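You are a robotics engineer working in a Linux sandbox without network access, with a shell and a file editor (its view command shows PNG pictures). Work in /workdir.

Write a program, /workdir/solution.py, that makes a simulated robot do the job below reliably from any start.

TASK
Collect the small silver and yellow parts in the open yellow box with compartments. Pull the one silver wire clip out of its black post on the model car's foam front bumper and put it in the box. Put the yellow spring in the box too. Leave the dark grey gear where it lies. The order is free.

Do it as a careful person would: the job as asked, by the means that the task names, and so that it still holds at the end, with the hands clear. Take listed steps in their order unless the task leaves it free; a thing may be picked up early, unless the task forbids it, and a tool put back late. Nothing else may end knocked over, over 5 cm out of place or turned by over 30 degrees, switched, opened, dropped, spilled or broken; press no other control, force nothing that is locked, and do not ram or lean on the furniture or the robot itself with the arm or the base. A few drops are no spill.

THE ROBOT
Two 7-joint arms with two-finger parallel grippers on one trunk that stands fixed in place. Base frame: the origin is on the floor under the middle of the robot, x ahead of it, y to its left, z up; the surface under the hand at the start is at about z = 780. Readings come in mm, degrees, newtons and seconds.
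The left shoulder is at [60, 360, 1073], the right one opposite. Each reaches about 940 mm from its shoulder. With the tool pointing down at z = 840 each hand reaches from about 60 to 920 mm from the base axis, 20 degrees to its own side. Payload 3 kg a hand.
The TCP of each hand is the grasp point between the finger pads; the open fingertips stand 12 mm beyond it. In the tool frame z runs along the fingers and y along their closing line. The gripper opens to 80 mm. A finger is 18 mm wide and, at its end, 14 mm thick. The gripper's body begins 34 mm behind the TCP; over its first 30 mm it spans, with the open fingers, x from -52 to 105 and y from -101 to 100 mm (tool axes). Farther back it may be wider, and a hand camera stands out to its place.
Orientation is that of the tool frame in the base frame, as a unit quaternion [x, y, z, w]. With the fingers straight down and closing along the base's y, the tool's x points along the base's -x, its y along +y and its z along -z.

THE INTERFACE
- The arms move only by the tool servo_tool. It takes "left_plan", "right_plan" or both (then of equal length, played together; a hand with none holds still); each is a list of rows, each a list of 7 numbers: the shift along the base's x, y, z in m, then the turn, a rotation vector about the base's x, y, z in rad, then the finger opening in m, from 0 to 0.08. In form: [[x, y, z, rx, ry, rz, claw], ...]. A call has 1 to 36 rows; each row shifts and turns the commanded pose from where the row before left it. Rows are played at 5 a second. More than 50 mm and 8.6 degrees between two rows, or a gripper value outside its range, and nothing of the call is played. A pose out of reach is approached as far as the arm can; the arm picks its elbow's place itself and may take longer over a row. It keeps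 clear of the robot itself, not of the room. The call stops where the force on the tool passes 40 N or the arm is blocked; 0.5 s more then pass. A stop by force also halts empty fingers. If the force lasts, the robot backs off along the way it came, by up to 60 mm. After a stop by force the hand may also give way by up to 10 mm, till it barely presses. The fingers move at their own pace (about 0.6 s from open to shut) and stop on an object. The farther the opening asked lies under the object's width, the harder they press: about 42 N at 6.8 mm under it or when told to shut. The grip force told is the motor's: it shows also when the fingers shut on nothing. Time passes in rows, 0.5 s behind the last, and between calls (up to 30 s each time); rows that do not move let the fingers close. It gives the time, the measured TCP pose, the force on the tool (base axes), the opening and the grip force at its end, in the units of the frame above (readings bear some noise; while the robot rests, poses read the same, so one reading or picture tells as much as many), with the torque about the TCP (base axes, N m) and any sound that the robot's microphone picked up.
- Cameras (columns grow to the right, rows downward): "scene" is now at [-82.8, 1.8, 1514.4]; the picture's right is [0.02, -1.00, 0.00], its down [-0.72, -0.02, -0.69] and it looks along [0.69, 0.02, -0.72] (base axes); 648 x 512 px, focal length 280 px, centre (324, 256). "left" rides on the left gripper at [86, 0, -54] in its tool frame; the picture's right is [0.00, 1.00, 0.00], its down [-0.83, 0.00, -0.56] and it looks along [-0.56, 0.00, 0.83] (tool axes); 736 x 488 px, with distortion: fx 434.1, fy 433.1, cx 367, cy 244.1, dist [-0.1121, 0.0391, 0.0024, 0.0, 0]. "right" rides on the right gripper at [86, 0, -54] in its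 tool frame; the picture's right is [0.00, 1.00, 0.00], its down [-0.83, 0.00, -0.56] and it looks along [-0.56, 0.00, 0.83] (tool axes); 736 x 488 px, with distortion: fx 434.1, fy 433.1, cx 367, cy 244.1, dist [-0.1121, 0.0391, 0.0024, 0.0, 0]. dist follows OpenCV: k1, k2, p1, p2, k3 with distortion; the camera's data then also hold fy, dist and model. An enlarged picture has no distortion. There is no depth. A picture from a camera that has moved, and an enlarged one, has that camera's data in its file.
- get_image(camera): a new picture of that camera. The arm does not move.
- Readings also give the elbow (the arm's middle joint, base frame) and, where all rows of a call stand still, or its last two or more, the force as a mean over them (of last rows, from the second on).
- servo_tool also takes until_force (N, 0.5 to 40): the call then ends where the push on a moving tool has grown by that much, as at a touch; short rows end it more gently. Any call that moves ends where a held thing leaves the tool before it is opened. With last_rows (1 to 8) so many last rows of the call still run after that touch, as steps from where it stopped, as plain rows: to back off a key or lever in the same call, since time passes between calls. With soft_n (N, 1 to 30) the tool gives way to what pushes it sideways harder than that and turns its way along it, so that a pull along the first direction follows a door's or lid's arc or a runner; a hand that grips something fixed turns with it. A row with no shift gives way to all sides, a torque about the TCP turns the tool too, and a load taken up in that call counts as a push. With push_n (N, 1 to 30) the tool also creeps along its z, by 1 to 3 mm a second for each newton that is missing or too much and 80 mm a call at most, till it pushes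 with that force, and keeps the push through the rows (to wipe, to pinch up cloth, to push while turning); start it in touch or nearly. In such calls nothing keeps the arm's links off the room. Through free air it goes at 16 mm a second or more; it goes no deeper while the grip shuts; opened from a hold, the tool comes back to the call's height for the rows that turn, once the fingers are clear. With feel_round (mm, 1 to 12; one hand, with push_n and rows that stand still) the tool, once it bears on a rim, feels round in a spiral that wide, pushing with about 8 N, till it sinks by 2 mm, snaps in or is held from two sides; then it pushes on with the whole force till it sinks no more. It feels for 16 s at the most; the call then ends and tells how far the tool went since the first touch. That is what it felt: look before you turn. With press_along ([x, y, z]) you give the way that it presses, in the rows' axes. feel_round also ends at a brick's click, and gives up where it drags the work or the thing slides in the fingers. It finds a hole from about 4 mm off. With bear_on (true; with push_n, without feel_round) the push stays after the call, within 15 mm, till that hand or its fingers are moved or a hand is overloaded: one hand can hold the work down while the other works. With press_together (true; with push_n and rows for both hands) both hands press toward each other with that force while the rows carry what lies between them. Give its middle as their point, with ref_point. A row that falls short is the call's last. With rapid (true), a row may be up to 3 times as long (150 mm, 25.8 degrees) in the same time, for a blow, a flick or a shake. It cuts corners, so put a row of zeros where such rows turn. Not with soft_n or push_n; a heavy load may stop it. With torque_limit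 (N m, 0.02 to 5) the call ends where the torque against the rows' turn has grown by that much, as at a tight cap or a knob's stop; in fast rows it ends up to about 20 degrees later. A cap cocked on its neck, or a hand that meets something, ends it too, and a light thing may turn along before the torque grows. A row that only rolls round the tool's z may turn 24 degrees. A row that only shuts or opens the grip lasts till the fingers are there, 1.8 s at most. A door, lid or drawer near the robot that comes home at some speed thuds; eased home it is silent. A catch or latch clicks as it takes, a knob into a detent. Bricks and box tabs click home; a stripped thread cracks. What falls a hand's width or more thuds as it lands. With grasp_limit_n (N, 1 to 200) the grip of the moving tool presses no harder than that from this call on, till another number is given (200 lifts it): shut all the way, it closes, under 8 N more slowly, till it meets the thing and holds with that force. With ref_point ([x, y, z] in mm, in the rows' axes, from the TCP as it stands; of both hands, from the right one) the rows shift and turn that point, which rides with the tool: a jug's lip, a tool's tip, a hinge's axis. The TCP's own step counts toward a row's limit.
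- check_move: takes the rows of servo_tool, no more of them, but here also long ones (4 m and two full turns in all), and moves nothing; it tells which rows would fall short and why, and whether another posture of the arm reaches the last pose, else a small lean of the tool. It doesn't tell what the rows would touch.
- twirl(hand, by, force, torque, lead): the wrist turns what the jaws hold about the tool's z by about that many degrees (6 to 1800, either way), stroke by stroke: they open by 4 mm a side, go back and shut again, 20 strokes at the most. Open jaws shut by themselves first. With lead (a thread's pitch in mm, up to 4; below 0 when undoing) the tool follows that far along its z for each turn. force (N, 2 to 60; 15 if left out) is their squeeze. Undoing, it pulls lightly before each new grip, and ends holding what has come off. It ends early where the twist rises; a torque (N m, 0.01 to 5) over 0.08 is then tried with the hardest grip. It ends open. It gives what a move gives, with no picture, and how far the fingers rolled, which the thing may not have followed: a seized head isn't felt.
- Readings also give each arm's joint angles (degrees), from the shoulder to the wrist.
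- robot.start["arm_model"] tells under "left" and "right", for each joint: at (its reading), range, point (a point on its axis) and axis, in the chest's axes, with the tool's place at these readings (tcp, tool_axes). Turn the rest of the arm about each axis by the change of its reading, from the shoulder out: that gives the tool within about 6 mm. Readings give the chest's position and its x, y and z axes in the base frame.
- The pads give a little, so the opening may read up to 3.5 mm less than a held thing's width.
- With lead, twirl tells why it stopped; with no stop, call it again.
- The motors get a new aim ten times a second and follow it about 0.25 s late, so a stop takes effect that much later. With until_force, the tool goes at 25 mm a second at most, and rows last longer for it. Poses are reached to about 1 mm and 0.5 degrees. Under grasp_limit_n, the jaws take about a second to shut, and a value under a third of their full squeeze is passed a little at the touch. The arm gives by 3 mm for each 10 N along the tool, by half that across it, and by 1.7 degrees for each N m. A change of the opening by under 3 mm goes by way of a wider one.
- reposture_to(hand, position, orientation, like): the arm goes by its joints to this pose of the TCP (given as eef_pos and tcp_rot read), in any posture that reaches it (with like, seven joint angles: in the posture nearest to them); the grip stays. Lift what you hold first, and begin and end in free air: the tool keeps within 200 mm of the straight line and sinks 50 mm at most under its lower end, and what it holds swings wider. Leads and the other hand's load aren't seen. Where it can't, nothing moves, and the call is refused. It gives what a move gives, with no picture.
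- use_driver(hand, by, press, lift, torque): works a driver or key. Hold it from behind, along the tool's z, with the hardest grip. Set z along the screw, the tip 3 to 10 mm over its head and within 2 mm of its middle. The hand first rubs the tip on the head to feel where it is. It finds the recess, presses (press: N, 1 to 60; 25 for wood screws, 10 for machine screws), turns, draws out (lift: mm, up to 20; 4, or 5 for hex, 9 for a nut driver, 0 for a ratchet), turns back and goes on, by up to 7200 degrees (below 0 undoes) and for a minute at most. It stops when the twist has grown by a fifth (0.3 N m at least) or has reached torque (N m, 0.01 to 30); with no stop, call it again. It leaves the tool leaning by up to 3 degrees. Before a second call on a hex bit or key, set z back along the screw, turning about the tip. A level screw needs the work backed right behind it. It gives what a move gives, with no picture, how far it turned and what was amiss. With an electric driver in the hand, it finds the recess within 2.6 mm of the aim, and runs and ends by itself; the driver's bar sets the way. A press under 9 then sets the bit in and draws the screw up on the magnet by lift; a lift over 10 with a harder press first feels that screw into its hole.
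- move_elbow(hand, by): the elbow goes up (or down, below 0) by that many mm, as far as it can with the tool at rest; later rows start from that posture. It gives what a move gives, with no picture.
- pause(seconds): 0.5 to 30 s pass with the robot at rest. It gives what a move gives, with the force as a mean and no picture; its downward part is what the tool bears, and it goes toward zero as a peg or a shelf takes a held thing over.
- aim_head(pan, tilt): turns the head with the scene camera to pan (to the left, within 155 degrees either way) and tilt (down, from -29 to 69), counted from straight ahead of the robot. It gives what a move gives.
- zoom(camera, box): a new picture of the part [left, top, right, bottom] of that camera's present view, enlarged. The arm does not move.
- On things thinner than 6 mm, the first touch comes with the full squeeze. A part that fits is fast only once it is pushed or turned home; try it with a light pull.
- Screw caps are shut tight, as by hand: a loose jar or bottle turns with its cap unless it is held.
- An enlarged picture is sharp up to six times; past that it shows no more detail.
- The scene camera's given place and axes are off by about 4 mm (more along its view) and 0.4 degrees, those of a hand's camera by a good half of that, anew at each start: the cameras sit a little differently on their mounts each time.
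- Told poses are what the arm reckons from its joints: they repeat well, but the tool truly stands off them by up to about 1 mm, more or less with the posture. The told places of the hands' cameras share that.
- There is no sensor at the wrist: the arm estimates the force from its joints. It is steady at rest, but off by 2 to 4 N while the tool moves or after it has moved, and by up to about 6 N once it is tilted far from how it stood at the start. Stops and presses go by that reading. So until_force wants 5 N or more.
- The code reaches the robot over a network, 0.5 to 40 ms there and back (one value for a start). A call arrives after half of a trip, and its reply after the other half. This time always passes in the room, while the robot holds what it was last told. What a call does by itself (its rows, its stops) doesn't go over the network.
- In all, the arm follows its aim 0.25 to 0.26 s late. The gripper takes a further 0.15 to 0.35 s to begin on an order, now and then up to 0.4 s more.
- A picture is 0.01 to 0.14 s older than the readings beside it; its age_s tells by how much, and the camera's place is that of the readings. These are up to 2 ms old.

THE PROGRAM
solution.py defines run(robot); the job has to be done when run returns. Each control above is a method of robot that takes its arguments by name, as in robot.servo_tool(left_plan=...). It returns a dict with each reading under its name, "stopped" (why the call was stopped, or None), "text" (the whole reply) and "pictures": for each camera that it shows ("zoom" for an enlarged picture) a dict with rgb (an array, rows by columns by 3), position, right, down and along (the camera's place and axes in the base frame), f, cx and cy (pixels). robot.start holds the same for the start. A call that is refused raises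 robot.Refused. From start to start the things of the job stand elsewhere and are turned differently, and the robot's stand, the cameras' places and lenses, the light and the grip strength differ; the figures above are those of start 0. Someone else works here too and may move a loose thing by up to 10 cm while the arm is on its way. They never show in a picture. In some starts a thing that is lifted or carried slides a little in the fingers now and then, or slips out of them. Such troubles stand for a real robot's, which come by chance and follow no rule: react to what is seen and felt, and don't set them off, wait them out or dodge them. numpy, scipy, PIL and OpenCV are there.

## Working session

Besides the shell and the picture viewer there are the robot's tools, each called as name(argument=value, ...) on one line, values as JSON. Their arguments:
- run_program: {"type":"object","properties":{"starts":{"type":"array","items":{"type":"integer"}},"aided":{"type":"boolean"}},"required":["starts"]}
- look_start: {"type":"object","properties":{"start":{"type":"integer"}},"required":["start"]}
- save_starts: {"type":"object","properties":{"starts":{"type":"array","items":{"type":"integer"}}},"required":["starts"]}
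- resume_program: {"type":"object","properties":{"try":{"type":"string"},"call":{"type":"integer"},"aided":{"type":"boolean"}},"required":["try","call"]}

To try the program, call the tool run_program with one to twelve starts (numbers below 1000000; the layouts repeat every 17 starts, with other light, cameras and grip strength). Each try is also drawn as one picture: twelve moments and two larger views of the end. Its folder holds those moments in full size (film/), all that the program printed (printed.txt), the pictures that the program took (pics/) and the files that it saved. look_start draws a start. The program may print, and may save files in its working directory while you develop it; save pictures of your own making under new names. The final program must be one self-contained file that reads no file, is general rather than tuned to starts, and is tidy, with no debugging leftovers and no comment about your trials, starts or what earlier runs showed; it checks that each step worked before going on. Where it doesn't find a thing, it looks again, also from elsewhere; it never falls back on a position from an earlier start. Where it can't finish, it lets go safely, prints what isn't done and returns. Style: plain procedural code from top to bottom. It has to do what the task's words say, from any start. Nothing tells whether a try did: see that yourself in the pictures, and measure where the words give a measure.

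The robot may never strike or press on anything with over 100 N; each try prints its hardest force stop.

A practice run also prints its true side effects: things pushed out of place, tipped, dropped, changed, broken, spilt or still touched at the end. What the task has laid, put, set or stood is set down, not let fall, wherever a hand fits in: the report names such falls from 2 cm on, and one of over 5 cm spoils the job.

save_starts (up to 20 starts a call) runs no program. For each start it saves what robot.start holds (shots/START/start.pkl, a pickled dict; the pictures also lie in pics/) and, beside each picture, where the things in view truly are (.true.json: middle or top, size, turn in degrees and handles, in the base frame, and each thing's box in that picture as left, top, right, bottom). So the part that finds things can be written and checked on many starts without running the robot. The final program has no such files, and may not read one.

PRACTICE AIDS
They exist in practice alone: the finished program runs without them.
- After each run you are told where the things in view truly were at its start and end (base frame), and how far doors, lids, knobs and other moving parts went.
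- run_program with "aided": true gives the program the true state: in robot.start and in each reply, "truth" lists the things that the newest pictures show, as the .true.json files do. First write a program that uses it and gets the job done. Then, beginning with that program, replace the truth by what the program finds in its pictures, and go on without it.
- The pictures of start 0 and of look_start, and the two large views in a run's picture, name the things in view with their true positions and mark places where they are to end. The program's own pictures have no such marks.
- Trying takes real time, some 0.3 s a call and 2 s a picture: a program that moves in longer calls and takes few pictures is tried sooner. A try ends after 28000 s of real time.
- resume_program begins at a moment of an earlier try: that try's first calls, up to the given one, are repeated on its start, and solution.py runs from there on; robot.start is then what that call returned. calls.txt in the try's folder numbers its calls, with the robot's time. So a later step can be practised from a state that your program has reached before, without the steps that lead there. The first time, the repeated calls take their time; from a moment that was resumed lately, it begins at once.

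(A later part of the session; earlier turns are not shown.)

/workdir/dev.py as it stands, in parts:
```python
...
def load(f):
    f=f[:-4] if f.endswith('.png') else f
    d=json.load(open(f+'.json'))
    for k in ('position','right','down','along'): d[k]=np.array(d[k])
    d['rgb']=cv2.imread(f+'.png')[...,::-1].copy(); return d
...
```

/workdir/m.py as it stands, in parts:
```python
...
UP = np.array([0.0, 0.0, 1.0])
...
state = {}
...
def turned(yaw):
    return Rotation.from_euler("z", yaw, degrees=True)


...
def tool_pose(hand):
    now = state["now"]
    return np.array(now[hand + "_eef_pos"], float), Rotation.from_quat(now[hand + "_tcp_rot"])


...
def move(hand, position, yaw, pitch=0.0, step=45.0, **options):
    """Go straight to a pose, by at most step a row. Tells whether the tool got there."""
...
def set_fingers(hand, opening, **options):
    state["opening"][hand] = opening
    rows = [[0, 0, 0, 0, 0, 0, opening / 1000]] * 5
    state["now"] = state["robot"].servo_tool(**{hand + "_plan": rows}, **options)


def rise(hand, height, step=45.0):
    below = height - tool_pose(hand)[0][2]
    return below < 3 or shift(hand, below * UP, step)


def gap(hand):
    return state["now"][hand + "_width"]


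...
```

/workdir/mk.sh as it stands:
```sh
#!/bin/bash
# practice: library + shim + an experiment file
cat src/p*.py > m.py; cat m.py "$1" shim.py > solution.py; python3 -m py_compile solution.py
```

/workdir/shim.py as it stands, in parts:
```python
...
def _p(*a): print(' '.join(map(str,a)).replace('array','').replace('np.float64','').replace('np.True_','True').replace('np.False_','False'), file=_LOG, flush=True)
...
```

```bash
cd /workdir && cat shim.py e_stick.py e_rec.py; cat lk.py; ls runs; ls runs/024* | head -30
```

```text
# ---- practice-only logging
import pickle as _pk, time as _time
np.set_printoptions(precision=1, suppress=True, linewidth=200)
_LOG = open('log.txt', 'w'); _N = [0]; _T = {}
def _p(*a): print(' '.join(map(str,a)).replace('array','').replace('np.float64','').replace('np.True_','True').replace('np.False_','False'), file=_LOG, flush=True)
class _Spy:
    def __init__(s, r): s.r = r; s.start = r.start; s.Refused = r.Refused; s.note(r.start)
    def note(s, out):
        for t in out.get('truth', []) or []:
            if t['name'] in ('body clip', 'shock spring', 'parts tray', 'model race car', 'front left body pad', 'pinion gear'):
                v = (t['centre'], t.get('yaw'), t.get('tilt'), t.get('foot_top_z'))
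                _T[t['name']] = v
    def __getattr__(s, n):
        def f(**k):
            old = dict(_T)
            out = getattr(s.r, n)(**k); _N[0] += 1; s.note(out)
            if n == 'servo_tool':
                h = 'left' if 'left_plan' in k else 'right'
                _p(f"#{_N[0]} t{out['clock']} {h[0]} n{len(k[h+'_plan'])}", out[h+'_eef_pos'], 'F', out[h+'_wrist_force'], 'w', out[h+'_width'], out[h+'_grasp_force'], 'q7', out[h+'_joint angles'][6], out['stopped'] or '', [l for l in out['text'].split('\n') if 'sound' in l or 'heard' in l or 'short' in l] or '', {a: b for a, b in _T.items() if old.get(a) != b} or '')
            if n == 'check_move' and 'short' in out['text']: _p('  check', out['text'][:150])
            return out
        return f
def _wrap(name, show=True):
    fn = globals()[name]
    def w(*a, **k):
        t = _time.time(); r = fn(*a, **k)
        _p(' ', name, '->', 'pic' if isinstance(r, dict) and 'rgb' in r else [(round(float(q['match']),2),q['at'][:2],q['yaw'],q['high_at']) for q in r[:3]] if name=='match_clip' else r, f'{_time.time()-t:.1f}s'); return r
    globals()[name] = w
for _n in ('find_car', 'fit_wheel', 'fit_loop', 'find_box', 'spring_on_bench', 'clip_on_bench', 'match_clip', 'clip_in_box', 'spring_in_box', 'plan_grasp', 'plan_spot', 'lower_into_box', 'pull_clip', 'look_into_box') + tuple(globals().get('_MORE', ())):
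    if _n in globals(): _wrap(_n)
_look = look
def look(name, points):
    p = _look(name, points); _p('  look', name, _N[0])
    q = dict(p); q['rgb'] = cv2.imencode('.png', p['rgb'][..., ::-1])[1]; q['box'] = state.get('box'); q['T'] = dict(_T); q['name'] = name; q['car'] = state.get('car')
    q['tool'] = None if name == 'scene' else (tool_pose(name)[0], tool_pose(name)[1].as_quat(), gap(name))
    _pk.dump(q, open(f'look{_N[0]:03d}.pkl', 'wb')); return p
_run = run
def run(robot):
    _run(_Spy(robot)); _p('END', _T)
def true_of(name): return np.array(_T[name][0])
MODES=[(2.0,10),(2.6,10),(1.4,10),(0,3),(5.5,8)]
def run(robot):
    state.update(robot=robot, now=robot.start, mount={}, mount_error={}, yaw={'left':0.,'right':0.}, opening={'left':0.,'right':80.}, car=None, box=None, pan=None, working='left', holder=None)
    h='left'; move(h,np.array([660.,210,900]),0,0); rng=np.random.default_rng(1)
    home=np.array([650.,200,783])
    for k in range(45):
        target,limit=MODES[k%3 if k<30 else 3+(k>=36)]
        c=true_of('body clip'); yaw,tilt=_T['body clip'][1:3]; c[2]=783 if c[0]>660 else 780
        axis=yaw+(90 if tilt<95 else -90); yaw=(axis+100)%180-100
        at=c+turned(axis).apply([-3,0,0])+12*UP+np.r_[rng.normal(0,.7,2),0]
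        set_fingers(h,23); move(h,at+50*UP,yaw); move(h,at+4*UP,yaw,0,8); move(h,at-4*UP,yaw,0,1,until_force=5)
        z=tool_pose(h)[0][2]
        set_fingers(h,target,grasp_limit_n=limit); g=gap(h),state['now']['left_grasp_force']
        rise(h,860,20); up=true_of('body clip')[2]>830; g2=gap(h),state['now']['left_grasp_force']; st=state['now']['stopped']
        p=home+np.r_[rng.uniform(-25,25,2),0]; y2=rng.uniform(-60,40)
        if up:
            move(h,np.r_[p[:2],860],y2); up2=true_of('body clip')[2]>830; move(h,np.r_[p[:2],798],y2,0,8); set_fingers(h,15); rise(h,860,20)
        stuck=true_of('body clip')[2]>830
        _p('RES',target,limit,'tilt',tilt,'z',round(z-at[2],1),g,g2,'up',up,up and up2,'STUCK'*int(stuck),'left'*bool(st))
        if stuck: return
def true_of(name):
    return np.array(_T[name][0])
def lay(hand, rng):
    hub = state["car"]["hub"]; car = car_points()
    for _ in range(2000):
        at = hub + [rng.uniform(-50, 90), rng.uniform(60, 170), rng.uniform(-50, 30)]
        yaw, pitch = rng.uniform(-90, 30), rng.choice([0, 22])
        lead = np.array([-50, 60, 0.])
        if not 4 < off_points(at, car) < 35 or (at[0] > hub[0] and at[1] < hub[1] + 110): continue
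        if not way_is_clear(car, at, at + lead, yaw, pitch, 30) or not way_is_clear(car, at + lead, at + lead + 150 * UP, yaw, pitch, 30): continue
        if not in_reach(hand, (at + lead, yaw, pitch), (at, yaw, pitch)): continue
        travel(hand, at + lead, yaw, pitch); move(hand, at, yaw, pitch, 15)
        set_fingers(hand, 20); state["last_seen"] = tool_pose(hand)[0]
        move(hand, at + lead, yaw, pitch, 15)
        return
def run(robot):
    get_ready(robot); state["car"] = search_scene(find_car); look_into_box()
    rng = np.random.default_rng(int(abs(state["box"][0]) * 1000))
    state["tried"] = []; hand = "left"; load = clip_from_post(); hub = state["car"]["hub"]
    bumper = np.r_[(hub + [50, 90, 0])[:2], BUMPER_TOP]
    for k in range(7):
        kind = 'laid'
        state["last_seen"] = tool_pose(hand)[0]
        if holds(hand, CLIP): lay(hand, rng)
        else: kind = 'slipped'
        look_down(hand, np.r_[state["last_seen"][:2], BENCH], 110)
        _p('CASE', kind, true_of('body clip') - hub * [1, 1, 0], _T['body clip'][1:3], 'offcar', round(off_points(true_of('body clip'), car_points())))
        for n in range(7):
            pose = search_bench(clip_on_bench, state["last_seen"], [bumper])
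            if pose is None: _p('RES not found'); return
            err = pose['at'] - true_of('body clip')
            hand = take_hand(pose["at"], state["box"]); _G[0] = None; load = pick_up(hand, CLIP, pose, clip_on_bench)
            _p('RES', err[:2], round(pose['match'], 2), hand, _G[0], load is not None, true_of('body clip') - hub * [1, 1, 0], _T['body clip'][1:3])
            if load is not None: break
            if _G[0] is None and n > 1: return
        else: return
    put_in_box(hand, CLIP, load); _p('RES in box', seen_in_box(clip_in_box), true_of('body clip'))
_G = [None]; _close_on = close_on
def close_on(hand, part, grasp):
    _close_on(hand, part, grasp); _G[0] = (grasp['kind'], round(grasp['opening']), 'lead' * int(grasp['lead'].any()), 'gap', gap(hand), 'dz', round(tool_pose(hand)[0][2] - grasp['position'][2], 1))
import sys,dev
L=dev.looks(sys.argv[1]); ks=[int(a) for a in sys.argv[4:]] or list(L)
dev.sheet([L[k]['rgb'] for k in ks],int(sys.argv[2]),'v/a.png',int(sys.argv[3]),[f"{k} {L[k]['name']}" for k in ks])
002_start0
003_start1
004_start1
005_start1
006_start0
007_start1
007_start4
007_start9
008_start0
008_start2
008_start3
009_start1
009_start10
009_start4
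009_start5
009_start6
009_start7
009_start8
009_start9
010_start4
011_start0
012_start11
012_start12
012_start13
012_start14
013_start11
014_start14
015_start0
015_start1
015_start13
015_start15
015_start16
016_start0
017_start0
018_start0
018_start1
018_start15
019_start0
019_start2
019_start3
020_start17
020_start18
020_start19
020_start20
020_start21
020_start22
020_start23
020_start24
020_start25
020_start26
020_start27
020_start28
021_start2
022_start18
023_start0
023_start2
023_start3
023_start4
023_start5
023_start6
024_start18
calls.txt
film
film.png
log.txt
printed.txt
solution.py
```

```bash
cd /workdir && python3 - <<'E'
import json,glob
for s in (0,1,2,18):
    fs=glob.glob(f'shots/{s}/**/*scene*.true.json',recursive=True)
    if not fs: continue
    d=json.load(open(fs[0]))
    d=d if isinstance(d,list) else d.get('things',d)
    print(s)
    for t in d:
        if s==0 or t['name'] in ('model race car',) or 'mat' in t['name'] or 'brush' in t['name'] or 'sponge' in t['name']: print('  ',{k:v for k,v in t.items() if k not in ('box','handles')})
E
grep RES runs/024_start18/log.txt | head -50
```

```text
0
   {'name': 'front left body pad', 'centre': [740.0, 187.0, 922.0], 'moves': 'turns', 'axis': [1.0, 0.0, 0.0], 'pivot': [740.0, 187.0, 917.0], 'now': -0.0, 'shut_open': [-12.0, 12.0]}
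   {'name': 'body clip', 'centre': [736.0, 187.0, 912.0], 'size': [11.0, 7.0, 31.0], 'yaw': -90.0, 'tilt': 90, 'foot_top_z': [909.0, 916.0]}
   {'name': 'parts tray', 'centre': [382.0, 7.0, 795.0], 'size': [160.0, 128.0, 31.0], 'yaw': -89.0, 'tilt': 0, 'foot_top_z': [780.0, 811.0]}
   {'name': 'shock spring', 'centre': [470.0, -110.0, 802.0], 'size': [24.0, 20.0, 45.0], 'yaw': -90.0, 'tilt': 0, 'foot_top_z': [780.0, 825.0]}
   {'name': 'rear left body pad', 'centre': [700.0, -284.0, 955.0], 'moves': 'turns', 'axis': [1.0, 0.0, 0.0], 'pivot': [700.0, -284.0, 950.0], 'now': -0.0, 'shut_open': [-12.0, 12.0]}
   {'name': 'rear left wheel nut', 'centre': [650.0, -226.0, 880.0], 'size': [20.0, 17.0, 6.0], 'yaw': -90.0, 'tilt': 90, 'foot_top_z': [871.0, 889.0]}
   {'name': 'rear left wheel hub', 'centre': [662.0, -226.0, 880.0], 'moves': 'turns', 'axis': [1.0, 0.0, 0.0], 'pivot': [650.0, -226.0, 880.0], 'now': 0.0, 'shut_open': [0.0, 360.0]}
   {'name': 'rear left wheel', 'centre': [672.0, -226.0, 880.0], 'size': [102.0, 99.0, 44.0], 'yaw': -90.0, 'tilt': 90, 'foot_top_z': [830.0, 930.0]}
   {'name': 'rear left tyre warmer', 'centre': [671.0, -226.0, 879.0], 'size': [118.0, 120.0, 49.0], 'yaw': -90.0, 'tilt': 90, 'foot_top_z': [818.0, 939.0]}
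   {'name': 'black battery plug', 'centre': [738.0, -54.0, 888.0], 'size': [10.0, 14.0, 17.0], 'yaw': -90.0, 'tilt': 0, 'foot_top_z': [879.0, 896.0]}
   {'name': 'black battery lead', 'centre': [786.0, -31.0, 923.0], 'corners': [[822.0, 18.0, 916.0], [822.0, 20.0, 910.0], [738.0, -54.0, 902.0], [738.0, -54.0, 902.0]], 'top_z': 932.0}
   {'name': 'left battery strap', 'centre': [753.0, -115.0, 881.0], 'moves': 'turns', 'axis': [1.0, 0.0, 0.0], 'pivot': [753.0, -199.0, 880.0], 'now': -0.0, 'shut_open': [0.0, 100.0]}
   {'name': 'motor fan rotor', 'centre': [729.0, 0.0, 876.0], 'moves': 'turns', 'axis': [1.0, 0.0, 0.0], 'pivot': [729.0, 0.0, 876.0], 'now': 0.0, 'shut_open': [0.0, 360.0]}
   {'name': 'dusting brush', 'centre': [680.0, 390.0, 791.0], 'size': [220.0, 51.0, 17.0], 'yaw': -4.0, 'tilt': 0, 'foot_top_z': [783.0, 800.0]}
   {'name': 'battery pack', 'centre': [753.0, -120.0, 867.0], 'size': [146.0, 47.0, 23.0], 'yaw': -90.0, 'tilt': 0, 'foot_top_z': [856.0, 879.0]}
   {'name': 'front left wheel nut', 'centre': [650.0, 104.0, 880.0], 'size': [20.0, 17.0, 6.0], 'yaw': -90.0, 'tilt': 90, 'foot_top_z': [871.0, 888.0]}
1
2
RES 2.0 10 tilt 78 z 0.8 (8.8, 10.5) (8.8, 11.2) up True True  
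RES 2.6 10 tilt 81 z 3.2 (2.9, 0.2) (2.7, 0.0) up False False  
RES 1.4 10 tilt 81 z 0.4 (8.6, 12.1) (8.6, 12.5) up True True  
RES 2.0 10 tilt 87 z 3.6 (2.5, 1.9) (1.8, 0.1) up False False  
RES 2.6 10 tilt 79 z 4.7 (3.6, 3.4) (2.9, 0.2) up False False  
RES 1.4 10 tilt 89 z 4.8 (0.0, 11.9) (0.0, 11.5) up False False  
RES 2.0 10 tilt 89 z 4.8 (3.2, 0.6) (3.1, 0.0) up False False  
RES 2.6 10 tilt 89 z 5.0 (2.0, 0.1) (2.0, 0.0) up False False  
RES 1.4 10 tilt 89 z 4.9 (0.0, 7.5) (0.0, 7.3) up False False  
RES 2.0 10 tilt 89 z 4.8 (2.0, 0.0) (2.0, 0.1) up False False  
RES 2.6 10 tilt 89 z 5.0 (2.0, 0.1) (2.0, 0.1) up False False  
RES 1.4 10 tilt 89 z 5.1 (0.0, 7.3) (0.0, 7.4) up False False  
RES 2.0 10 tilt 89 z 5.1 (2.0, 0.1) (2.0, 0.0) up False False  
RES 2.6 10 tilt 89 z 4.9 (2.2, 0.1) (2.2, 0.0) up False False  
RES 1.4 10 tilt 89 z 5.1 (0.0, 3.9) (0.0, 4.3) up False False  
RES 2.0 10 tilt 89 z 4.8 (2.0, 0.0) (2.0, 0.0) up False False  
RES 2.6 10 tilt 89 z 4.9 (2.0, 0.1) (2.0, 0.0) up False False  
RES 1.4 10 tilt 89 z 4.8 (0.0, 29.2) (0.0, 29.0) up False False  
RES 2.0 10 tilt 89 z 4.8 (2.0, 0.1) (2.0, 0.1) up False False  
RES 2.6 10 tilt 89 z 4.9 (2.2, 0.1) (2.2, 0.1) up False False  
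RES 1.4 10 tilt 90 z 5.0 (0.0, 5.6) (0.0, 5.5) up False False  
RES 2.0 10 tilt 90 z 4.8 (2.0, 0.1) (2.0, 0.0) up False False  
RES 2.6 10 tilt 89 z 5.0 (2.0, 0.1) (2.0, 0.0) up False False  
RES 1.4 10 tilt 90 z 4.9 (0.0, 1.5) (0.0, 1.8) up False False  
RES 2.0 10 tilt 89 z 4.8 (2.0, 0.2) (2.0, 0.1) up False False  
RES 2.6 10 tilt 90 z 5.0 (2.0, 0.0) (2.0, 0.1) up False False  
RES 1.4 10 tilt 90 z 4.8 (0.0, 0.9) (0.0, 1.8) up False False  
RES 2.0 10 tilt 90 z 4.9 (2.0, 0.0) (2.0, 0.1) up False False  
RES 2.6 10 tilt 90 z 4.9 (2.0, 0.0) (2.0, 0.1) up False False  
RES 1.4 10 tilt 90 z 4.8 (0.0, 7.5) (0.0, 7.7) up False False  
RES 0 3 tilt 90 z 4.8 (0.0, 9.1) (0.0, 8.0) up False False  
RES 0 3 tilt 90 z 4.8 (0.0, 27.6) (0.0, 27.3) up False False  
RES 0 3 tilt 90 z 5.2 (18.5, 0.1) (0.0, 0.0) up False False  
RES 0 3 tilt 90 z 4.9 (0.0, 25.1) (0.0, 24.6) up False False  
RES 0 3 tilt 90 z 4.9 (0.0, 16.4) (0.0, 17.7) up False False  
RES 0 3 tilt 90 z 5.0 (0.0, 29.1) (0.0, 29.9) up False False  
RES 5.5 8 tilt 90 z 5.1 (5.6, 0.1) (5.6, 0.0) up False False  
RES 5.5 8 tilt 90 z 5.0 (5.6, 1.0) (5.2, 0.1) up False False  
RES 5.5 8 tilt 89 z 4.9 (4.7, 0.0) (4.7, 0.0) up False False  
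RES 5.5 8 tilt 89 z 4.8 (6.1, 0.0) (6.1, 0.0) up False False  
RES 5.5 8 tilt 90 z 5.0 (6.5, 0.0) (6.5, 0.2) up False False  
RES 5.5 8 tilt 89 z 4.9 (5.6, 0.1) (5.6, 0.2) up False False  
RES 5.5 8 tilt 90 z 4.7 (6.7, 0.1) (6.7, 0.1) up False False  
RES 5.5 8 tilt 90 z 5.0 (5.2, 0.0) (5.2, 0.0) up False False  
RES 5.5 8 tilt 90 z 5.1 (4.7, 0.0) (4.7, 0.1) up False False  
```

View /workdir/start0/pics/000_scene.png

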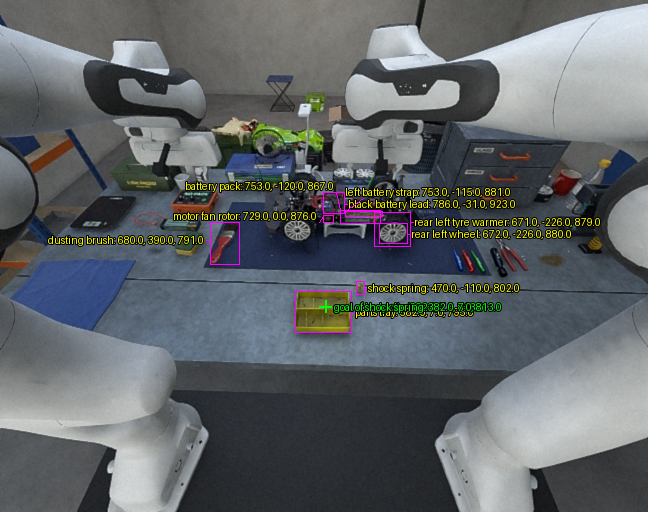

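```bash
cd /workdir && sed -n 1,60p runs/024_start18/log.txt | cut -c1-200; cat dev.py | head -60
```

```text
#1 t43.4 l n3 [660.1, 210.4, 901.2] F [-0.2, -0.6, -1.2] w 9.2 7.5 q7 16.9   {'body clip': ([674.0, 210.0, 892.0], -91.0, 78, [885.0, 899.0])}
#2 t45.4 l n5 [660.1, 210.4, 901.0] F [-1.8, -0.8, -0.7] w 23.0 0.1 q7 16.5  ['heard: thud'] {'body clip': ([675.0, 210.0, 784.0], -92.0, 80, [777.0, 790.0])}
#3 t46.3 l n2 [671.9, 210.6, 845.6] F [-0.2, -0.4, -0.5] w 23.0 0.2 q7 16.6   
#4 t48.6 l n9 [670.6, 210.3, 797.9] F [0.0, -1.3, 0.0] w 23.0 0.0 q7 16.3   
#5 t50.2 l n7 [671.1, 210.7, 795.8] F [0.8, 0.3, 0.2] w 23.0 0.5 q7 16.5 stopped in row 5 (left hand): the force on the tool changed by as much as was asked; the commanded pose now lies on the row's l
#6 t53.0 l n5 [671.1, 210.6, 795.8] F [0.3, -0.2, 1.0] w 8.8 10.5 q7 16.5   {'body clip': ([675.0, 210.0, 784.0], -91.0, 80, [778.0, 790.0])}
#7 t54.5 l n5 [670.6, 211.2, 859.8] F [-1.7, 0.1, -0.4] w 8.8 11.2 q7 16.0   {'body clip': ([675.0, 211.0, 848.0], -91.0, 80, [842.0, 855.0])}
#8 t56.2 l n6 [632.6, 222.3, 860.3] F [0.4, 0.3, -1.3] w 8.8 10.0 q7 -9.8   {'body clip': ([636.0, 219.0, 848.0], -119.0, 80, [842.0, 855.0]), 'pinion gear': ([510.0, -310.0, 787.0], -90.0, 0, [780.0,
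#9 t59.2 l n12 [632.8, 221.7, 797.9] F [-1.0, -0.5, -0.3] w 8.8 10.9 q7 -8.0   {'body clip': ([636.0, 219.0, 786.0], -119.0, 80, [780.0, 792.0])}
#10 t61.1 l n5 [632.8, 221.7, 797.9] F [-0.5, 0.3, -0.6] w 14.9 0.1 q7 -8.0   {'body clip': ([637.0, 219.0, 781.0], -119.0, 81, [773.0, 788.0])}
#11 t62.6 l n5 [632.7, 221.8, 859.8] F [-0.7, 0.6, -2.0] w 14.9 0.1 q7 -10.2   
RES 2.0 10 tilt 78 z 0.8 (8.8, 10.5) (8.8, 11.2) up True True  
#12 t64.5 l n5 [632.7, 221.6, 859.8] F [-0.8, -0.9, -0.5] w 22.9 0.1 q7 -10.1   
#13 t65.3 l n1 [634.7, 219.8, 842.6] F [-1.3, -0.5, -2.5] w 22.9 0.2 q7 -9.5   
#14 t67.6 l n9 [634.8, 220.2, 795.5] F [-2.4, -0.6, 0.8] w 22.9 0.2 q7 -8.4   
#15 t69.0 l n8 [634.7, 220.0, 795.2] F [-1.8, -0.1, 1.1] w 22.9 0.0 q7 -7.8 stopped in row 5 (left hand): the force on the tool changed by as much as was asked; the commanded pose now lies on the row'
#16 t71.6 l n5 [634.4, 220.1, 795.7] F [0.1, -1.6, 1.2] w 2.9 0.2 q7 -8.0   {'body clip': ([632.0, 222.0, 783.0], -120.0, 78, [773.0, 792.0])}
#17 t73.1 l n5 [634.4, 220.6, 859.3] F [-1.1, -0.9, -1.4] w 2.7 0.0 q7 -10.2   {'body clip': ([632.0, 225.0, 781.0], -112.0, 81, [773.0, 788.0])}
RES 2.6 10 tilt 81 z 3.2 (2.9, 0.2) (2.7, 0.0) up False False  
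#18 t75.0 l n5 [634.4, 220.4, 859.3] F [-1.1, -0.9, -1.9] w 22.7 0.1 q7 -10.2   
#19 t76.0 l n2 [629.7, 226.5, 841.8] F [-0.3, -0.4, 1.1] w 22.7 0.0 q7 -3.8   
#20 t78.3 l n9 [629.0, 226.5, 795.9] F [-1.1, -0.1, -1.1] w 22.7 0.1 q7 -2.6   
#21 t80.4 l n8 [628.8, 226.7, 792.4] F [-0.7, -1.2, -0.1] w 22.7 0.1 q7 -2.3 stopped in row 8 (left hand): the force on the tool changed by as much as was asked; the commanded pose now lies on the row
#22 t82.9 l n5 [628.8, 226.7, 792.4] F [-0.3, 0.1, -0.5] w 8.6 12.1 q7 -2.4   {'body clip': ([633.0, 225.0, 783.0], -108.0, 78, [775.0, 790.0])}
#23 t84.6 l n6 [629.1, 226.8, 859.9] F [-0.3, 0.8, -3.0] w 8.6 12.5 q7 -3.9   {'body clip': ([633.0, 225.0, 850.0], -108.0, 78, [842.0, 858.0])}
#24 t85.5 l n2 [641.6, 214.1, 859.9] F [-1.0, -0.3, 0.3] w 8.6 12.6 q7 -10.0   {'body clip': ([646.0, 212.0, 850.0], -116.0, 78, [842.0, 858.0])}
#25 t88.5 l n12 [641.2, 214.5, 798.6] F [-1.7, -0.2, 0.4] w 8.6 12.6 q7 -8.8   {'body clip': ([646.0, 212.0, 788.0], -116.0, 78, [781.0, 796.0])}
#26 t90.4 l n5 [641.2, 214.5, 798.6] F [-1.5, -0.2, 0.3] w 14.6 0.1 q7 -8.8   {'body clip': ([647.0, 213.0, 782.0], -119.0, 87, [776.0, 789.0])}
#27 t92.0 l n5 [642.0, 214.5, 859.8] F [-2.1, 0.5, -1.4] w 14.6 0.0 q7 -10.2   
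RES 1.4 10 tilt 81 z 0.4 (8.6, 12.1) (8.6, 12.5) up True True  
#28 t93.7 l n5 [641.0, 214.4, 859.9] F [-0.3, 0.0, -1.9] w 22.7 0.1 q7 -10.2   
#29 t94.4 l n1 [644.8, 214.1, 841.5] F [-1.2, 0.2, -0.8] w 22.7 0.0 q7 -9.1   
#30 t96.7 l n9 [645.8, 214.8, 796.2] F [-1.0, 1.3, 1.2] w 22.7 0.0 q7 -8.8   
#31 t98.3 l n9 [645.6, 214.2, 795.6] F [0.7, 0.9, -1.2] w 22.7 0.1 q7 -8.2 stopped in row 5 (left hand): the force on the tool changed by as much as was asked; the commanded pose now lies on the row's
#32 t100.3 l n5 [646.0, 215.3, 798.5] F [0.7, 1.3, 2.4] w 2.5 1.9 q7 -8.2 stopped in row 1 (left hand): the force on the tool passed its limit at 40 N (the readings are from after the stop); the comma
#33 t101.9 l n5 [646.3, 215.3, 859.0] F [0.1, -0.2, -0.5] w 1.8 0.1 q7 -10.0   {'front left body pad': ([842.0, 87.0, 923.0], None, None, None), 'body clip': ([648.0, 211.0, 783.0], -101.0, 79, [774.0
RES 2.0 10 tilt 87 z 3.6 (2.5, 1.9) (1.8, 0.1) up False False  
#34 t103.8 l n5 [646.4, 215.3, 859.0] F [-0.6, -0.5, -1.2] w 22.9 0.1 q7 -10.0   
#35 t105.1 l n4 [644.8, 210.8, 842.1] F [-0.6, -0.8, -0.7] w 22.9 0.1 q7 7.3   
#36 t107.5 l n9 [645.0, 212.2, 796.6] F [-0.1, 0.7, 2.1] w 23.0 0.2 q7 8.0   {'front left body pad': ([841.0, 87.0, 922.0], None, None, None), 'body clip': ([650.0, 212.0, 783.0], 30.0, 88, [777.0, 78
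#37 t108.8 l n9 [645.1, 212.4, 796.7] F [-0.8, 1.0, 0.8] w 23.0 0.7 q7 7.5 stopped in row 4 (left hand): the force on the tool changed by as much as was asked; the commanded pose now lies on the row's
#38 t111.7 l n5 [645.3, 214.7, 797.1] F [-1.2, 5.6, 1.4] w 3.6 3.4 q7 7.7   {'body clip': ([647.0, 209.0, 783.0], 35.0, 84, [775.0, 791.0])}
#39 t113.2 l n5 [645.1, 212.4, 859.2] F [-0.9, -0.6, -1.4] w 2.9 0.2 q7 6.7   {'body clip': ([647.0, 210.0, 783.0], 52.0, 89, [778.0, 789.0]), 'model race car': ([897.0, -147.0, 950.0], -90.0, 0, [853
RES 2.6 10 tilt 79 z 4.7 (3.6, 3.4) (2.9, 0.2) up False False  
#40 t115.2 l n5 [644.8, 211.4, 859.1] F [-0.7, -0.6, 0.2] w 22.9 0.1 q7 6.8   
#41 t116.9 l n6 [648.2, 208.7, 841.9] F [0.0, -0.8, -1.3] w 22.9 0.0 q7 -16.9   
#42 t119.4 l n9 [648.1, 207.8, 796.8] F [1.1, -1.6, 3.6] w 22.7 0.1 q7 -15.9   {'body clip': ([647.0, 210.0, 783.0], 52.0, 90, [778.0, 788.0])}
#43 t120.7 l n9 [648.0, 207.9, 796.8] F [0.6, -0.3, 1.4] w 22.7 0.1 q7 -15.9 stopped in row 4 (left hand): the force on the tool changed by as much as was asked; the commanded pose now lies on the row
#44 t123.4 l n5 [648.0, 207.7, 797.2] F [-0.7, -0.5, 0.1] w 0.0 11.9 q7 -15.9   {'body clip': ([648.0, 210.0, 783.0], 51.0, 89, [778.0, 789.0]), 'model race car': ([897.0, -147.0, 950.0], -90.0, 0, [8
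#45 t124.9 l n5 [648.0, 207.5, 859.4] F [-0.7, -0.8, -2.4] w 0.0 11.5 q7 -17.3   {'body clip': ([647.0, 210.0, 783.0], 51.0, 89, [778.0, 788.0]), 'model race car': ([897.0, -147.0, 950.0], -90.0, 0, [
RES 1.4 10 tilt 89 z 4.8 (0.0, 11.9) (0.0, 11.5) up False False  
#46 t126.9 l n5 [648.0, 207.4, 859.4] F [-1.2, -0.6, -1.8] w 23.0 0.0 q7 -17.3   
#47 t127.6 l n1 [649.6, 209.7, 842.4] F [-0.3, -0.2, -0.3] w 23.0 0.1 q7 -18.1   
#48 t129.9 l n9 [649.0, 209.7, 796.7] F [-0.6, -0.4, 0.4] w 22.9 0.1 q7 -16.5   {'body clip': ([647.0, 210.0, 783.0], 51.0, 90, [778.0, 788.0])}
#49 t131.1 l n9 [649.0, 210.0, 796.8] F [-0.2, 0.0, -2.5] w 23.0 0.0 q7 -17.4 stopped in row 3 (left hand): the force on the tool changed by as much as was asked; the commanded pose now lies on the ro
#50 t134.0 l n5 [648.5, 209.7, 796.8] F [-0.1, -0.5, -0.8] w 3.2 0.6 q7 -17.5   {'body clip': ([649.0, 211.0, 783.0], 50.0, 87, [776.0, 790.0])}
#51 t135.5 l n5 [648.6, 210.4, 860.1] F [-0.5, -0.6, -0.8] w 3.1 0.0 q7 -19.0   {'body clip': ([648.0, 210.0, 783.0], 49.0, 89, [778.0, 789.0])}
RES 2.0 10 tilt 89 z 4.8 (3.2, 0.6) (3.1, 0.0) up False False  
#52 t137.5 l n5 [648.6, 210.4, 860.2] F [-0.7, -1.1, -1.1] w 23.0 0.1 q7 -19.0   
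#53 t138.2 l n1 [651.3, 208.1, 842.1] F [-0.4, -0.7, -0.2] w 23.0 0.1 q7 -19.3   
import pickle,cv2,numpy as np,glob,json
def data(): return {int(f.split('start')[1].split('/')[0]):pickle.load(open(f,'rb')) for f in sorted(glob.glob('runs/*/data.pkl'))}
def sheet(ims,cols,out,w=490,labels=None):
    h=int(w*488/736); L=[]
    for i,im in enumerate(ims):
        if im.ndim==2: im=np.dstack([im]*3)
        k=min(w/im.shape[1],h/im.shape[0]); im=cv2.resize(np.ascontiguousarray(im),(int(im.shape[1]*k),int(im.shape[0]*k)),interpolation=cv2.INTER_AREA)
        c=np.zeros((h+1,w+1,3),np.uint8); c[:im.shape[0],:im.shape[1]]=im
        if labels: cv2.putText(c,str(labels[i]),(3,14),0,0.5,(255,0,255),1)
        L.append(c)
    while len(L)%cols: L.append(L[0]*0)
    cv2.imwrite(out,np.vstack([np.hstack(L[i:i+cols]) for i in range(0,len(L),cols)])[...,::-1])
def load(f):
    f=f[:-4] if f.endswith('.png') else f
    d=json.load(open(f+'.json'))
    for k in ('position','right','down','along'): d[k]=np.array(d[k])
    d['rgb']=cv2.imread(f+'.png')[...,::-1].copy(); return d
def looks(run):
    out={}
    for f in sorted(glob.glob(run+'/look*.pkl')):
        q=pickle.load(open(f,'rb')); q['rgb']=cv2.imdecode(q['rgb'],1)[...,::-1].copy(); out[int(f[-7:-4])]=q
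    pics=sorted(glob.glob(run+'/pics/*_zoom.png'))
    if len(pics)==len(out):
        for q,f in zip(out.values(),pics): q['rgb']=cv2.imread(f)[...,::-1].copy()
    return out
```

```bash
cd /workdir && grep -h 'CASE\|RES' runs/023_start*/log.txt | cut -c1-200 | sed 's/  */ /g'; for s in 18 25 28; do echo start $s; grep -A12 'plan_grasp' runs/020_start$s/log.txt | grep '^#' | cut -c1-90 | awk '{print}' | grep -v 'w 2[0-9]\|w 3[0-9]\|w 4[0-9]' | head -4; done
```

```text
CASE slipped [-94. 156.5 787. ] (-67.0, 112) offcar 117
RES [ 0.5 -0.3] 0.94 left ((180, 0), 23, '', 'gap', 1.1, 'dz', (3.5)) True [-95. 153.5 870. ] (-159.0, 100)
CASE laid [-17. 110.5 787. ] (-61.0, 112) offcar 27
RES [0.1 0.1] 0.97 left ((150, 22), 65, '', 'gap', 0.0, 'dz', (2.1)) False [-13. 121.5 787. ] (-108.0, 112)
RES [-0.7 0.7] 0.98 left ((180, 22), 23, 'lead', 'gap', 0.3, 'dz', (0.8)) False [-69. 178.5 787. ] (-111.0, 112)
RES [-0.3 0.5] 0.98 left ((180, 0), 23, '', 'gap', 0.0, 'dz', (0.6)) False [-86. 177.5 783. ] (112.0, 79)
RES [-0.1 1.1] 0.92 left ((0, 0), 23, '', 'gap', 1.6, 'dz', (0.7)) True [-88. 175.5 865. ] (35.0, 77)
CASE laid [ -5. 44.5 784. ] (-174.0, 81) offcar 2
RES [0.1 0.5] 0.95 left None False [ -5. 44.5 784. ] (-174.0, 81)
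RES [0.1 0.9] 0.88 left None False [ -5. 44.5 784. ] (-174.0, 81)
RES [-0.3 0.9] 0.82 left None False [ -5. 44.5 784. ] (-174.0, 81)
CASE laid [ -2.8 109.8 784. ] (-111.0, 80) offcar 14
RES [-1.1 -1. ] 0.96 left ((180, -48), 23, '', 'gap', 4.1, 'dz', (2.7)) False [-63.8 162.8 787. ] (92.0, 112)
RES [-1. -0.8] 0.98 left ((0, 0), 23, '', 'gap', 1.4, 'dz', (0.9)) True [-59.8 160.8 866. ] (1.0, 84)
CASE laid [ 1.2 52.8 787. ] (2.0, 112) offcar 3
RES [ 0. -1.] 0.95 left None False [ 1.2 52.8 787. ] (2.0, 112)
RES [ 0. -1.] 0.91 left None False [ 1.2 52.8 787. ] (2.0, 112)
RES [ 0.4 -1. ] 0.91 left None False [ 1.2 52.8 787. ] (2.0, 112)
CASE laid [ 12.5 110.5 784. ] (-125.0, 81) offcar 5
RES [-1.1 1.5] 0.95 left ((180, -48), 23, 'lead', 'gap', 1.6, 'dz', (1.4)) False [-50.5 162.5 862. ] (-84.0, 84)
RES [ -89.6 -372.3] 0.58 left None False [-229.5 123.5 917. ] (153.0, 39)
RES [ 62.2 -23.7] 0.74 left None False [-314.5 90.5 917. ] (165.0, 38)
CASE slipped [-117.5 228.2 781. ] (-161.0, 81) offcar 179
RES [1.1 0.2] 0.95 left ((0, 0), 23, '', 'gap', 2.2, 'dz', (3.0)) True [-120.5 228.2 864. ] (-57.0, 80)
CASE laid [ 36.5 145.2 784. ] (167.0, 81) offcar 24
RES [0.4 0.3] 0.96 left ((180, -48), 23, '', 'gap', 1.2, 'dz', (3.8)) False [ 10.5 221.2 787. ] (-36.0, 112)
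RES [1. 0.9] 0.96 left ((180, 0), 23, '', 'gap', 2.0, 'dz', (0.4)) True [ 10.5 223.2 868. ] (-139.0, 89)
CASE laid [ 34.5 169.2 996. ] (-123.0, 88) offcar 47
RES [0. 0.8] 0.96 left ((0, 0), 23, '', 'gap', 8.9, 'dz', (0.3)) True [163.5 274.2 787. ] (71.0, 112)
CASE slipped [163.5 274.2 787. ] (71.0, 112) offcar 135
RES [0. 1.1] 0.97 left ((0, 0), 23, '', 'gap', 2.2, 'dz', (0.6)) True [165.5 277.2 870. ] (-96.0, 88)
CASE laid [ 70.5 180.2 999. ] (-85.0, 88) offcar 48
RES not found
CASE laid [ 53.8 144.2 784. ] (-127.0, 81) offcar 16
RES [ 0.3 -0.9] 0.94 left ((180, -48), 23, 'lead', 'gap', 0.8, 'dz', (3.0)) False [ 19.8 219.2 784. ] (-108.0, 81)
RES [1.5 0.6] 0.96 left ((0, 0), 23, '', 'gap', 1.2, 'dz', (1.0)) True [ 20.8 216.2 865. ] (-22.0, 80)
CASE laid [ 35.8 133.2 787. ] (-42.0, 112) offcar 12
RES [1.3 0.1] 0.96 left ((210, -48), 37, 'lead', 'gap', 0.0, 'dz', (1.0)) False [ 7.8 209.2 787. ] (-5.0, 112)
RES [1.2 0.2] 0.97 left ((0, 0), 23, '', 'gap', 2.0, 'dz', (0.7)) True [ 8.8 208.2 866. ] (81.0, 80)
CASE laid [ 45.8 125.2 787. ] (-131.0, 112) offcar 1
RES [1.1 0.4] 0.96 left ((0, -48), 23, 'lead', 'gap', 0.0, 'dz', (2.0)) False [ 49.8 127.2 787. ] (-131.0, 112)
RES [1.5 0.4] 0.97 left ((330, -48), 37, 'lead', 'gap', 0.4, 'dz', (0.9)) False [ 19.8 201.2 787. ] (-160.0, 112)
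RES [0.9 0.7] 0.96 left ((180, 0), 23, '', 'gap', 1.2, 'dz', (0.7)) True [ 20.8 205.2 870. ] (-73.0, 100)
CASE laid [ 34.8 149.2 787. ] (159.0, 111) offcar 27
RES [0.9 0. ] 0.96 left ((0, -48), 23, 'lead', 'gap', 23.2, 'dz', (10.8)) False [ 34.8 149.2 787. ] (159.0, 111)
RES [ 0.9 -0.1] 0.96 left ((225, 22), 42, '', 'gap', 0.0, 'dz', (0.6)) False [ 35.8 141.2 787. ] (-163.0, 112)
RES [0.3 1.1] 0.97 left ((345, -48), 31, 'lead', 'gap', 31.0, 'dz', (8.9)) False [ 35.8 141.2 787. ] (-163.0, 112)
RES [-0.1 1.4] 0.97 left ((330, -48), 37, 'lead', 'gap', 0.6, 'dz', (0.8)) False [ 4.8 213.2 787. ] (164.0, 112)
RES [1.2 1.1] 0.97 left ((0, 0), 23, '', 'gap', 1.0, 'dz', (0.6)) True [ 5.8 221.2 867. ] (-135.0, 82)
CASE laid [ 38.8 127.2 991. ] (148.0, 67) offcar 5
RES [106.8 161.2] 0.47 left ((180, 22), 23, '', 'gap', 22.8, 'dz', (24.0)) False [ -7.2 361.2 784. ] (-27.0, 112)
RES [0.4 0. ] 0.9 left ((180, 0), 23, '', 'gap', 23.8, 'dz', (17.7)) False [ -7.2 361.2 784. ] (-27.0, 112)
RES [0.4 0. ] 0.94 left None False [ -7.2 361.2 784. ] (-27.0, 112)
CASE laid [ 39. 137.5 784. ] (-173.0, 80) offcar 15
RES [0. 0.4] 0.95 left ((180, -48), 23, 'lead', 'gap', 0.0, 'dz', (4.4)) False [ 33. 140.5 787. ] (35.0, 112)
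RES [0.7 1.2] 0.8 left ((165, -48), 31, 'lead', 'gap', 0.0, 'dz', (2.2)) False [ 36. 141.5 787. ] (29.0, 112)
RES [ 0.2 -0.2] 0.92 left None False [ 36. 141.5 787. ] (29.0, 112)
start 18
#72 t81.5 l n5 [731.9, 212.1, 795.7] F [-1.3, 0.1, -2.0] w 1.8 23.1 q7 64.4   {'body clip'
#73 t83.3 l n6 [731.9, 212.2, 875.5] F [-0.2, 0.2, -1.3] w 1.8 22.7 q7 64.6   {'body clip'
#75 t86.4 l n12 [514.0, 239.9, 874.7] F [-0.1, -1.4, -0.6] w 1.8 22.5 q7 13.8   {'body cli
#78 t88.9 l n4 [514.0, 239.3, 833.4] F [-0.5, 0.1, 0.2] w 1.8 22.6 q7 15.0   {'body clip':
start 25
#97 t118.3 l n5 [499.0, 31.1, 792.2] F [-0.3, 0.1, -0.3] w 2.3 10.2 q7 29.3   {'body clip'
#98 t120.2 l n7 [498.4, 30.9, 875.0] F [-0.9, 0.6, -0.7] w 2.3 10.3 q7 22.2   {'body clip'
#100 t122.8 l n9 [300.6, 85.0, 874.9] F [-0.8, -0.1, 0.0] w 2.3 10.5 q7 -34.0   {'body cli
#103 t125.3 l n4 [299.6, 84.9, 833.2] F [-0.1, 1.1, -0.1] w 2.3 10.0 q7 -12.8   {'body cli
start 28
```

```bash
cd /workdir && cat > e_stick.py <<'E'
def true_of(name): return np.array(_T[name][0])
MODES=[(3.5,lim,at,st) for lim in (10,4) for at in (-3,-8) for st in ('direct','two','ramp')]
def rows_to(h, ops, **o):
    state['opening'][h]=ops[-1]
    state['now']=state['robot'].servo_tool(**{h+'_plan':[[0,0,0,0,0,0,float(w)/1000] for w in ops]},**o)
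def run(robot):
    state.update(robot=robot, now=robot.start, mount={}, mount_error={}, yaw={'left':0.,'right':0.}, opening={'left':0.,'right':80.}, car=None, box=None, pan=None, working='left', holder=None)
    h='left'; move(h,np.array([560.,230,900]),0,0); move(h,np.array([560.,230,805]),0,0,20); set_fingers(h,20); rise(h,850)
    rng=np.random.default_rng(1)
    home=np.array([560.,230,780])
    for k in range(96):
        target,limit,ga,style=MODES[k%len(MODES)]
        c=true_of('body clip'); yaw,tilt=_T['body clip'][1:3]; c[2]=780
        if c[0]>625 or c[0]<480: _p('RES out',c); return
        axis=yaw+(90 if tilt<95 else -90); yaw=(axis+100)%180-100
        at=c+turned(axis).apply([ga,0,0])+12*UP+np.r_[rng.normal(0,.5,2),0]
        set_fingers(h,23); move(h,at+30*UP,yaw); move(h,at+4*UP,yaw,0,8); move(h,at-4*UP,yaw,0,1,until_force=5)
        z=tool_pose(h)[0][2]
        if style=='two': set_fingers(h,12,grasp_limit_n=limit)
        if style=='ramp': rows_to(h,list(np.linspace(16,target,24))+[target]*4,grasp_limit_n=limit)
        else: set_fingers(h,target,grasp_limit_n=limit)
        g=gap(h),state['now']['left_grasp_force']; st=state['now']['stopped']
        rise(h,840,20); up=true_of('body clip')[2]>815; up2=False; g2=None
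        p=home+np.r_[rng.uniform(-25,25,2),0]; y2=rng.uniform(-60,40)
        if up:
            move(h,np.r_[p[:2],840],y2); up2=true_of('body clip')[2]>815; g2=gap(h); move(h,np.r_[p[:2],rng.choice([797,815])],y2,0,12); set_fingers(h,15); rise(h,840,20)
        else: set_fingers(h,15)
        stuck=true_of('body clip')[2]>815
        _p('RES',target,limit,ga,style,'tilt',tilt,'z',round(z-at[2],1),g,g2,'up',up,up2,'STUCK'*int(stuck),'left'*bool(st))
        if stuck: return
E
./mk.sh e_stick.py
```

```text
(no output)
```

resume_program(try="020_start18", call=31, aided=true)

```text
start 18: the program ran to its end; ended at 70 s after 14 calls; force stops 0; side effects: clip is still touched; picture: runs/025_start18/film.png
truly, at the start (base frame, mm): front left body pad middle [840.0, 87.0, 922.0], turned to -0.0 degrees (shut -12.0, open 12.0); body clip middle [836.0, 87.0, 912.0], turned -90.0 degrees; parts tray middle [479.0, 201.0, 795.0], turned 88.0 degrees; shock spring middle [570.0, -210.0, 802.0], turned -90.0 degrees; rear left wheel nut middle [750.0, -326.0, 880.0], turned -90.0 degrees; rear left wheel hub middle [761.0, -326.0, 880.0], turned to 0.0 degrees (shut 0.0, open 360.0); rear left wheel middle [772.0, -326.0, 880.0], turned -90.0 degrees; rear left tyre warmer middle [771.0, -326.0, 879.0], turned -90.0 degrees; pinion gear middle [510.0, -310.0, 787.0], turned -90.0 degrees; black battery plug middle [838.0, -154.0, 888.0], turned -90.0 degrees; left battery strap middle [853.0, -215.0, 881.0], turned to -0.0 degrees (shut 0.0, open 100.0); motor fan rotor middle [829.0, -100.0, 876.0], turned to 0.0 degrees (shut 0.0, open 360.0); front left wheel nut middle [750.0, 4.0, 880.0], turned -90.0 degrees; battery pack middle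 [853.0, -220.0, 867.0], turned -90.0 degrees; front left wheel hub middle [762.0, 4.0, 880.0], turned to -0.0 degrees (shut 0.0, open 360.0); socket screw middle [507.0, 172.0, 786.0], turned 154.0 degrees
truly, at the end (base frame, mm): front left body pad middle [840.0, 87.0, 922.0], turned to 2.6 degrees (shut -12.0, open 12.0); body clip middle [542.0, 245.0, 821.0], turned -123.0 degrees; parts tray middle [480.0, 201.0, 795.0], turned 87.0 degrees; shock spring middle [570.0, -210.0, 802.0], turned -90.0 degrees; dusting brush middle [780.0, 290.0, 791.0], turned -4.0 degrees; leaf crumb middle [784.0, 143.0, 784.0], turned -112.0 degrees; front left wheel nut middle [750.0, 4.0, 880.0], turned -90.0 degrees; front left wheel hub middle [762.0, 4.0, 880.0], turned to -0.0 degrees (shut 0.0, open 360.0); front left wheel middle [772.0, 4.0, 880.0], turned -90.0 degrees; front left tyre warmer middle [772.0, 4.0, 879.0], turned -90.0 degrees; front left steering knuckle middle [782.0, 4.0, 882.0], turned to 0.0 degrees (shut -18.0, open 18.0); pinion gear middle [510.0, -310.0, 787.0], turned -90.0 degrees; hex driver middle [750.0, -602.0, 792.0], turned 1.0 degrees; hex driver middle [753.0, -570.0, 792.0], turned -2.0 degrees; hex driver middle [747.0, -634.0, 792.0], turned 4.0 degrees
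truly, parts that move: front left body pad turns from -12 (shut) to 12 (open) degrees: -0 at the start, -0 to 2.6 on the way, 2.6 at the end; rear left wheel hub turns from 0 (shut) to 360 (open) degrees: 0 at the start, 0 to 0 on the way, 0 at the end; left battery strap turns from 0 (shut) to 100 (open) degrees: -0 at the start, -0 to -0 on the way, -0 at the end; motor fan rotor turns from 0 (shut) to 360 (open) degrees: 0 at the start, 0 to 0 on the way, -0 at the end; front left wheel hub turns from 0 (shut) to 360 (open) degrees: -0 at the start, -0 to -0 on the way, -0 at the end; front left steering knuckle turns from -18 (shut) to 18 (open) degrees: 0 at the start, 0 to 0 on the way, 0 at the end; car power button slides from 0 (shut) to 2 (open) mm: -0 at the start, -0 to -0 on the way, -0 at the end
```

```bash
cd /workdir && tail -4 runs/025_start18/log.txt | cut -c1-220; sed -i 's/move(h,np.array(\[560.,230,900\]),0,0); move(h,np.array(\[560.,230,805\]),0,0,20)/move(h,np.array([600.,200,900]),0,0); move(h,np.array([540.,-30,900]),0,0); move(h,np.array([540.,-30,800]),0,0,20)/; s/home=np.array(\[560.,230,780\])/home=np.array([540.,-30,780])/; s/c\[0\]<480/c[0]<420/' e_stick.py && ./mk.sh e_stick.py
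```

```text
#13 t68.7 l n5 [544.5, 252.3, 823.6] F [-2.6, -0.7, -1.5] w 15.1 0.1 q7 -10.7   {'body clip': ([544.0, 245.0, 813.0], -123.0, 69, [803.0, 823.0]), 'parts tray': ([480.0, 201.0, 795.0], 87.0, 0, [780.0, 811.0])}
#14 t69.7 l n2 [542.0, 252.2, 831.3] F [-0.4, -0.3, -0.3] w 15.1 0.0 q7 -11.3   {'body clip': ([542.0, 245.0, 821.0], -123.0, 69, [810.0, 831.0])}
RES 3.5 10 -3 direct tilt 81 z 0.6 (7.7, 5.8) 7.0 up True True STUCK 
END {'front left body pad': ([840.0, 87.0, 922.0], None, None, None), 'body clip': ([542.0, 245.0, 821.0], -123.0, 69, [810.0, 831.0]), 'parts tray': ([480.0, 201.0, 795.0], 87.0, 0, [780.0, 811.0]), 'shock spring': ([57
```

resume_program(try="020_start18", call=31, aided=true)

```text
start 18: the program ran to its end; ended at 495 s after 226 calls; force stops 1, the hardest at 40 N; side effects: clip is still touched; picture: runs/026_start18/film.png
truly, at the start (base frame, mm): front left body pad middle [840.0, 87.0, 922.0], turned to -0.0 degrees (shut -12.0, open 12.0); body clip middle [836.0, 87.0, 912.0], turned -90.0 degrees; parts tray middle [479.0, 201.0, 795.0], turned 88.0 degrees; shock spring middle [570.0, -210.0, 802.0], turned -90.0 degrees; rear left wheel nut middle [750.0, -326.0, 880.0], turned -90.0 degrees; rear left wheel hub middle [761.0, -326.0, 880.0], turned to 0.0 degrees (shut 0.0, open 360.0); rear left wheel middle [772.0, -326.0, 880.0], turned -90.0 degrees; rear left tyre warmer middle [771.0, -326.0, 879.0], turned -90.0 degrees; pinion gear middle [510.0, -310.0, 787.0], turned -90.0 degrees; black battery plug middle [838.0, -154.0, 888.0], turned -90.0 degrees; left battery strap middle [853.0, -215.0, 881.0], turned to -0.0 degrees (shut 0.0, open 100.0); motor fan rotor middle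 [829.0, -100.0, 876.0], turned to 0.0 degrees (shut 0.0, open 360.0); front left wheel nut middle [750.0, 4.0, 880.0], turned -90.0 degrees; battery pack middle [853.0, -220.0, 867.0], turned -90.0 degrees; front left wheel hub middle [762.0, 4.0, 880.0], turned to -0.0 degrees (shut 0.0, open 360.0); socket screw middle [507.0, 172.0, 786.0], turned 154.0 degrees
truly, at the end (base frame, mm): front left body pad middle [840.0, 87.0, 922.0], turned to 2.6 degrees (shut -12.0, open 12.0); body clip middle [566.0, -4.0, 833.0], turned -160.0 degrees; parts tray middle [479.0, 201.0, 795.0], turned 88.0 degrees; shock spring middle [570.0, -210.0, 802.0], turned -90.0 degrees; front left wheel nut middle [750.0, 4.0, 880.0], turned -90.0 degrees; front left wheel hub middle [762.0, 4.0, 880.0], turned to -0.0 degrees (shut 0.0, open 360.0); front left wheel middle [772.0, 4.0, 880.0], turned -90.0 degrees; front left tyre warmer middle [772.0, 4.0, 879.0], turned -90.0 degrees; front left steering knuckle middle [782.0, 4.0, 882.0], turned to 0.0 degrees (shut -18.0, open 18.0); leaf crumb middle [784.0, 143.0, 784.0], turned -112.0 degrees; motor fan rotor middle [829.0, -100.0, 876.0], turned to -0.0 degrees (shut 0.0, open 360.0); pinion gear middle [510.0, -310.0, 787.0], turned -90.0 degrees; pit mat middle [851.0, -170.0, 781.0], turned -90.0 degrees; front left warmer lead middle [891.0, -69.0, 787.0]; model race car middle [896.0, -147.0, 949.0], turned -90.0 degrees; black battery lead middle [886.0, -131.0, 923.0]
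truly, parts that move: front left body pad turns from -12 (shut) to 12 (open) degrees: -0 at the start, -0 to 2.6 on the way, 2.6 at the end; rear left wheel hub turns from 0 (shut) to 360 (open) degrees: 0 at the start, 0 to 0 on the way, 0 at the end; left battery strap turns from 0 (shut) to 100 (open) degrees: -0 at the start, -0 to -0 on the way, -0 at the end; motor fan rotor turns from 0 (shut) to 360 (open) degrees: 0 at the start, 0 to 0 on the way, -0 at the end; front left wheel hub turns from 0 (shut) to 360 (open) degrees: -0 at the start, -0 to -0 on the way, -0 at the end; front left steering knuckle turns from -18 (shut) to 18 (open) degrees: 0 at the start, 0 to 0 on the way, 0 at the end; car power button slides from 0 (shut) to 2 (open) mm: -0 at the start, -0 to -0 on the way, -0 at the end
```

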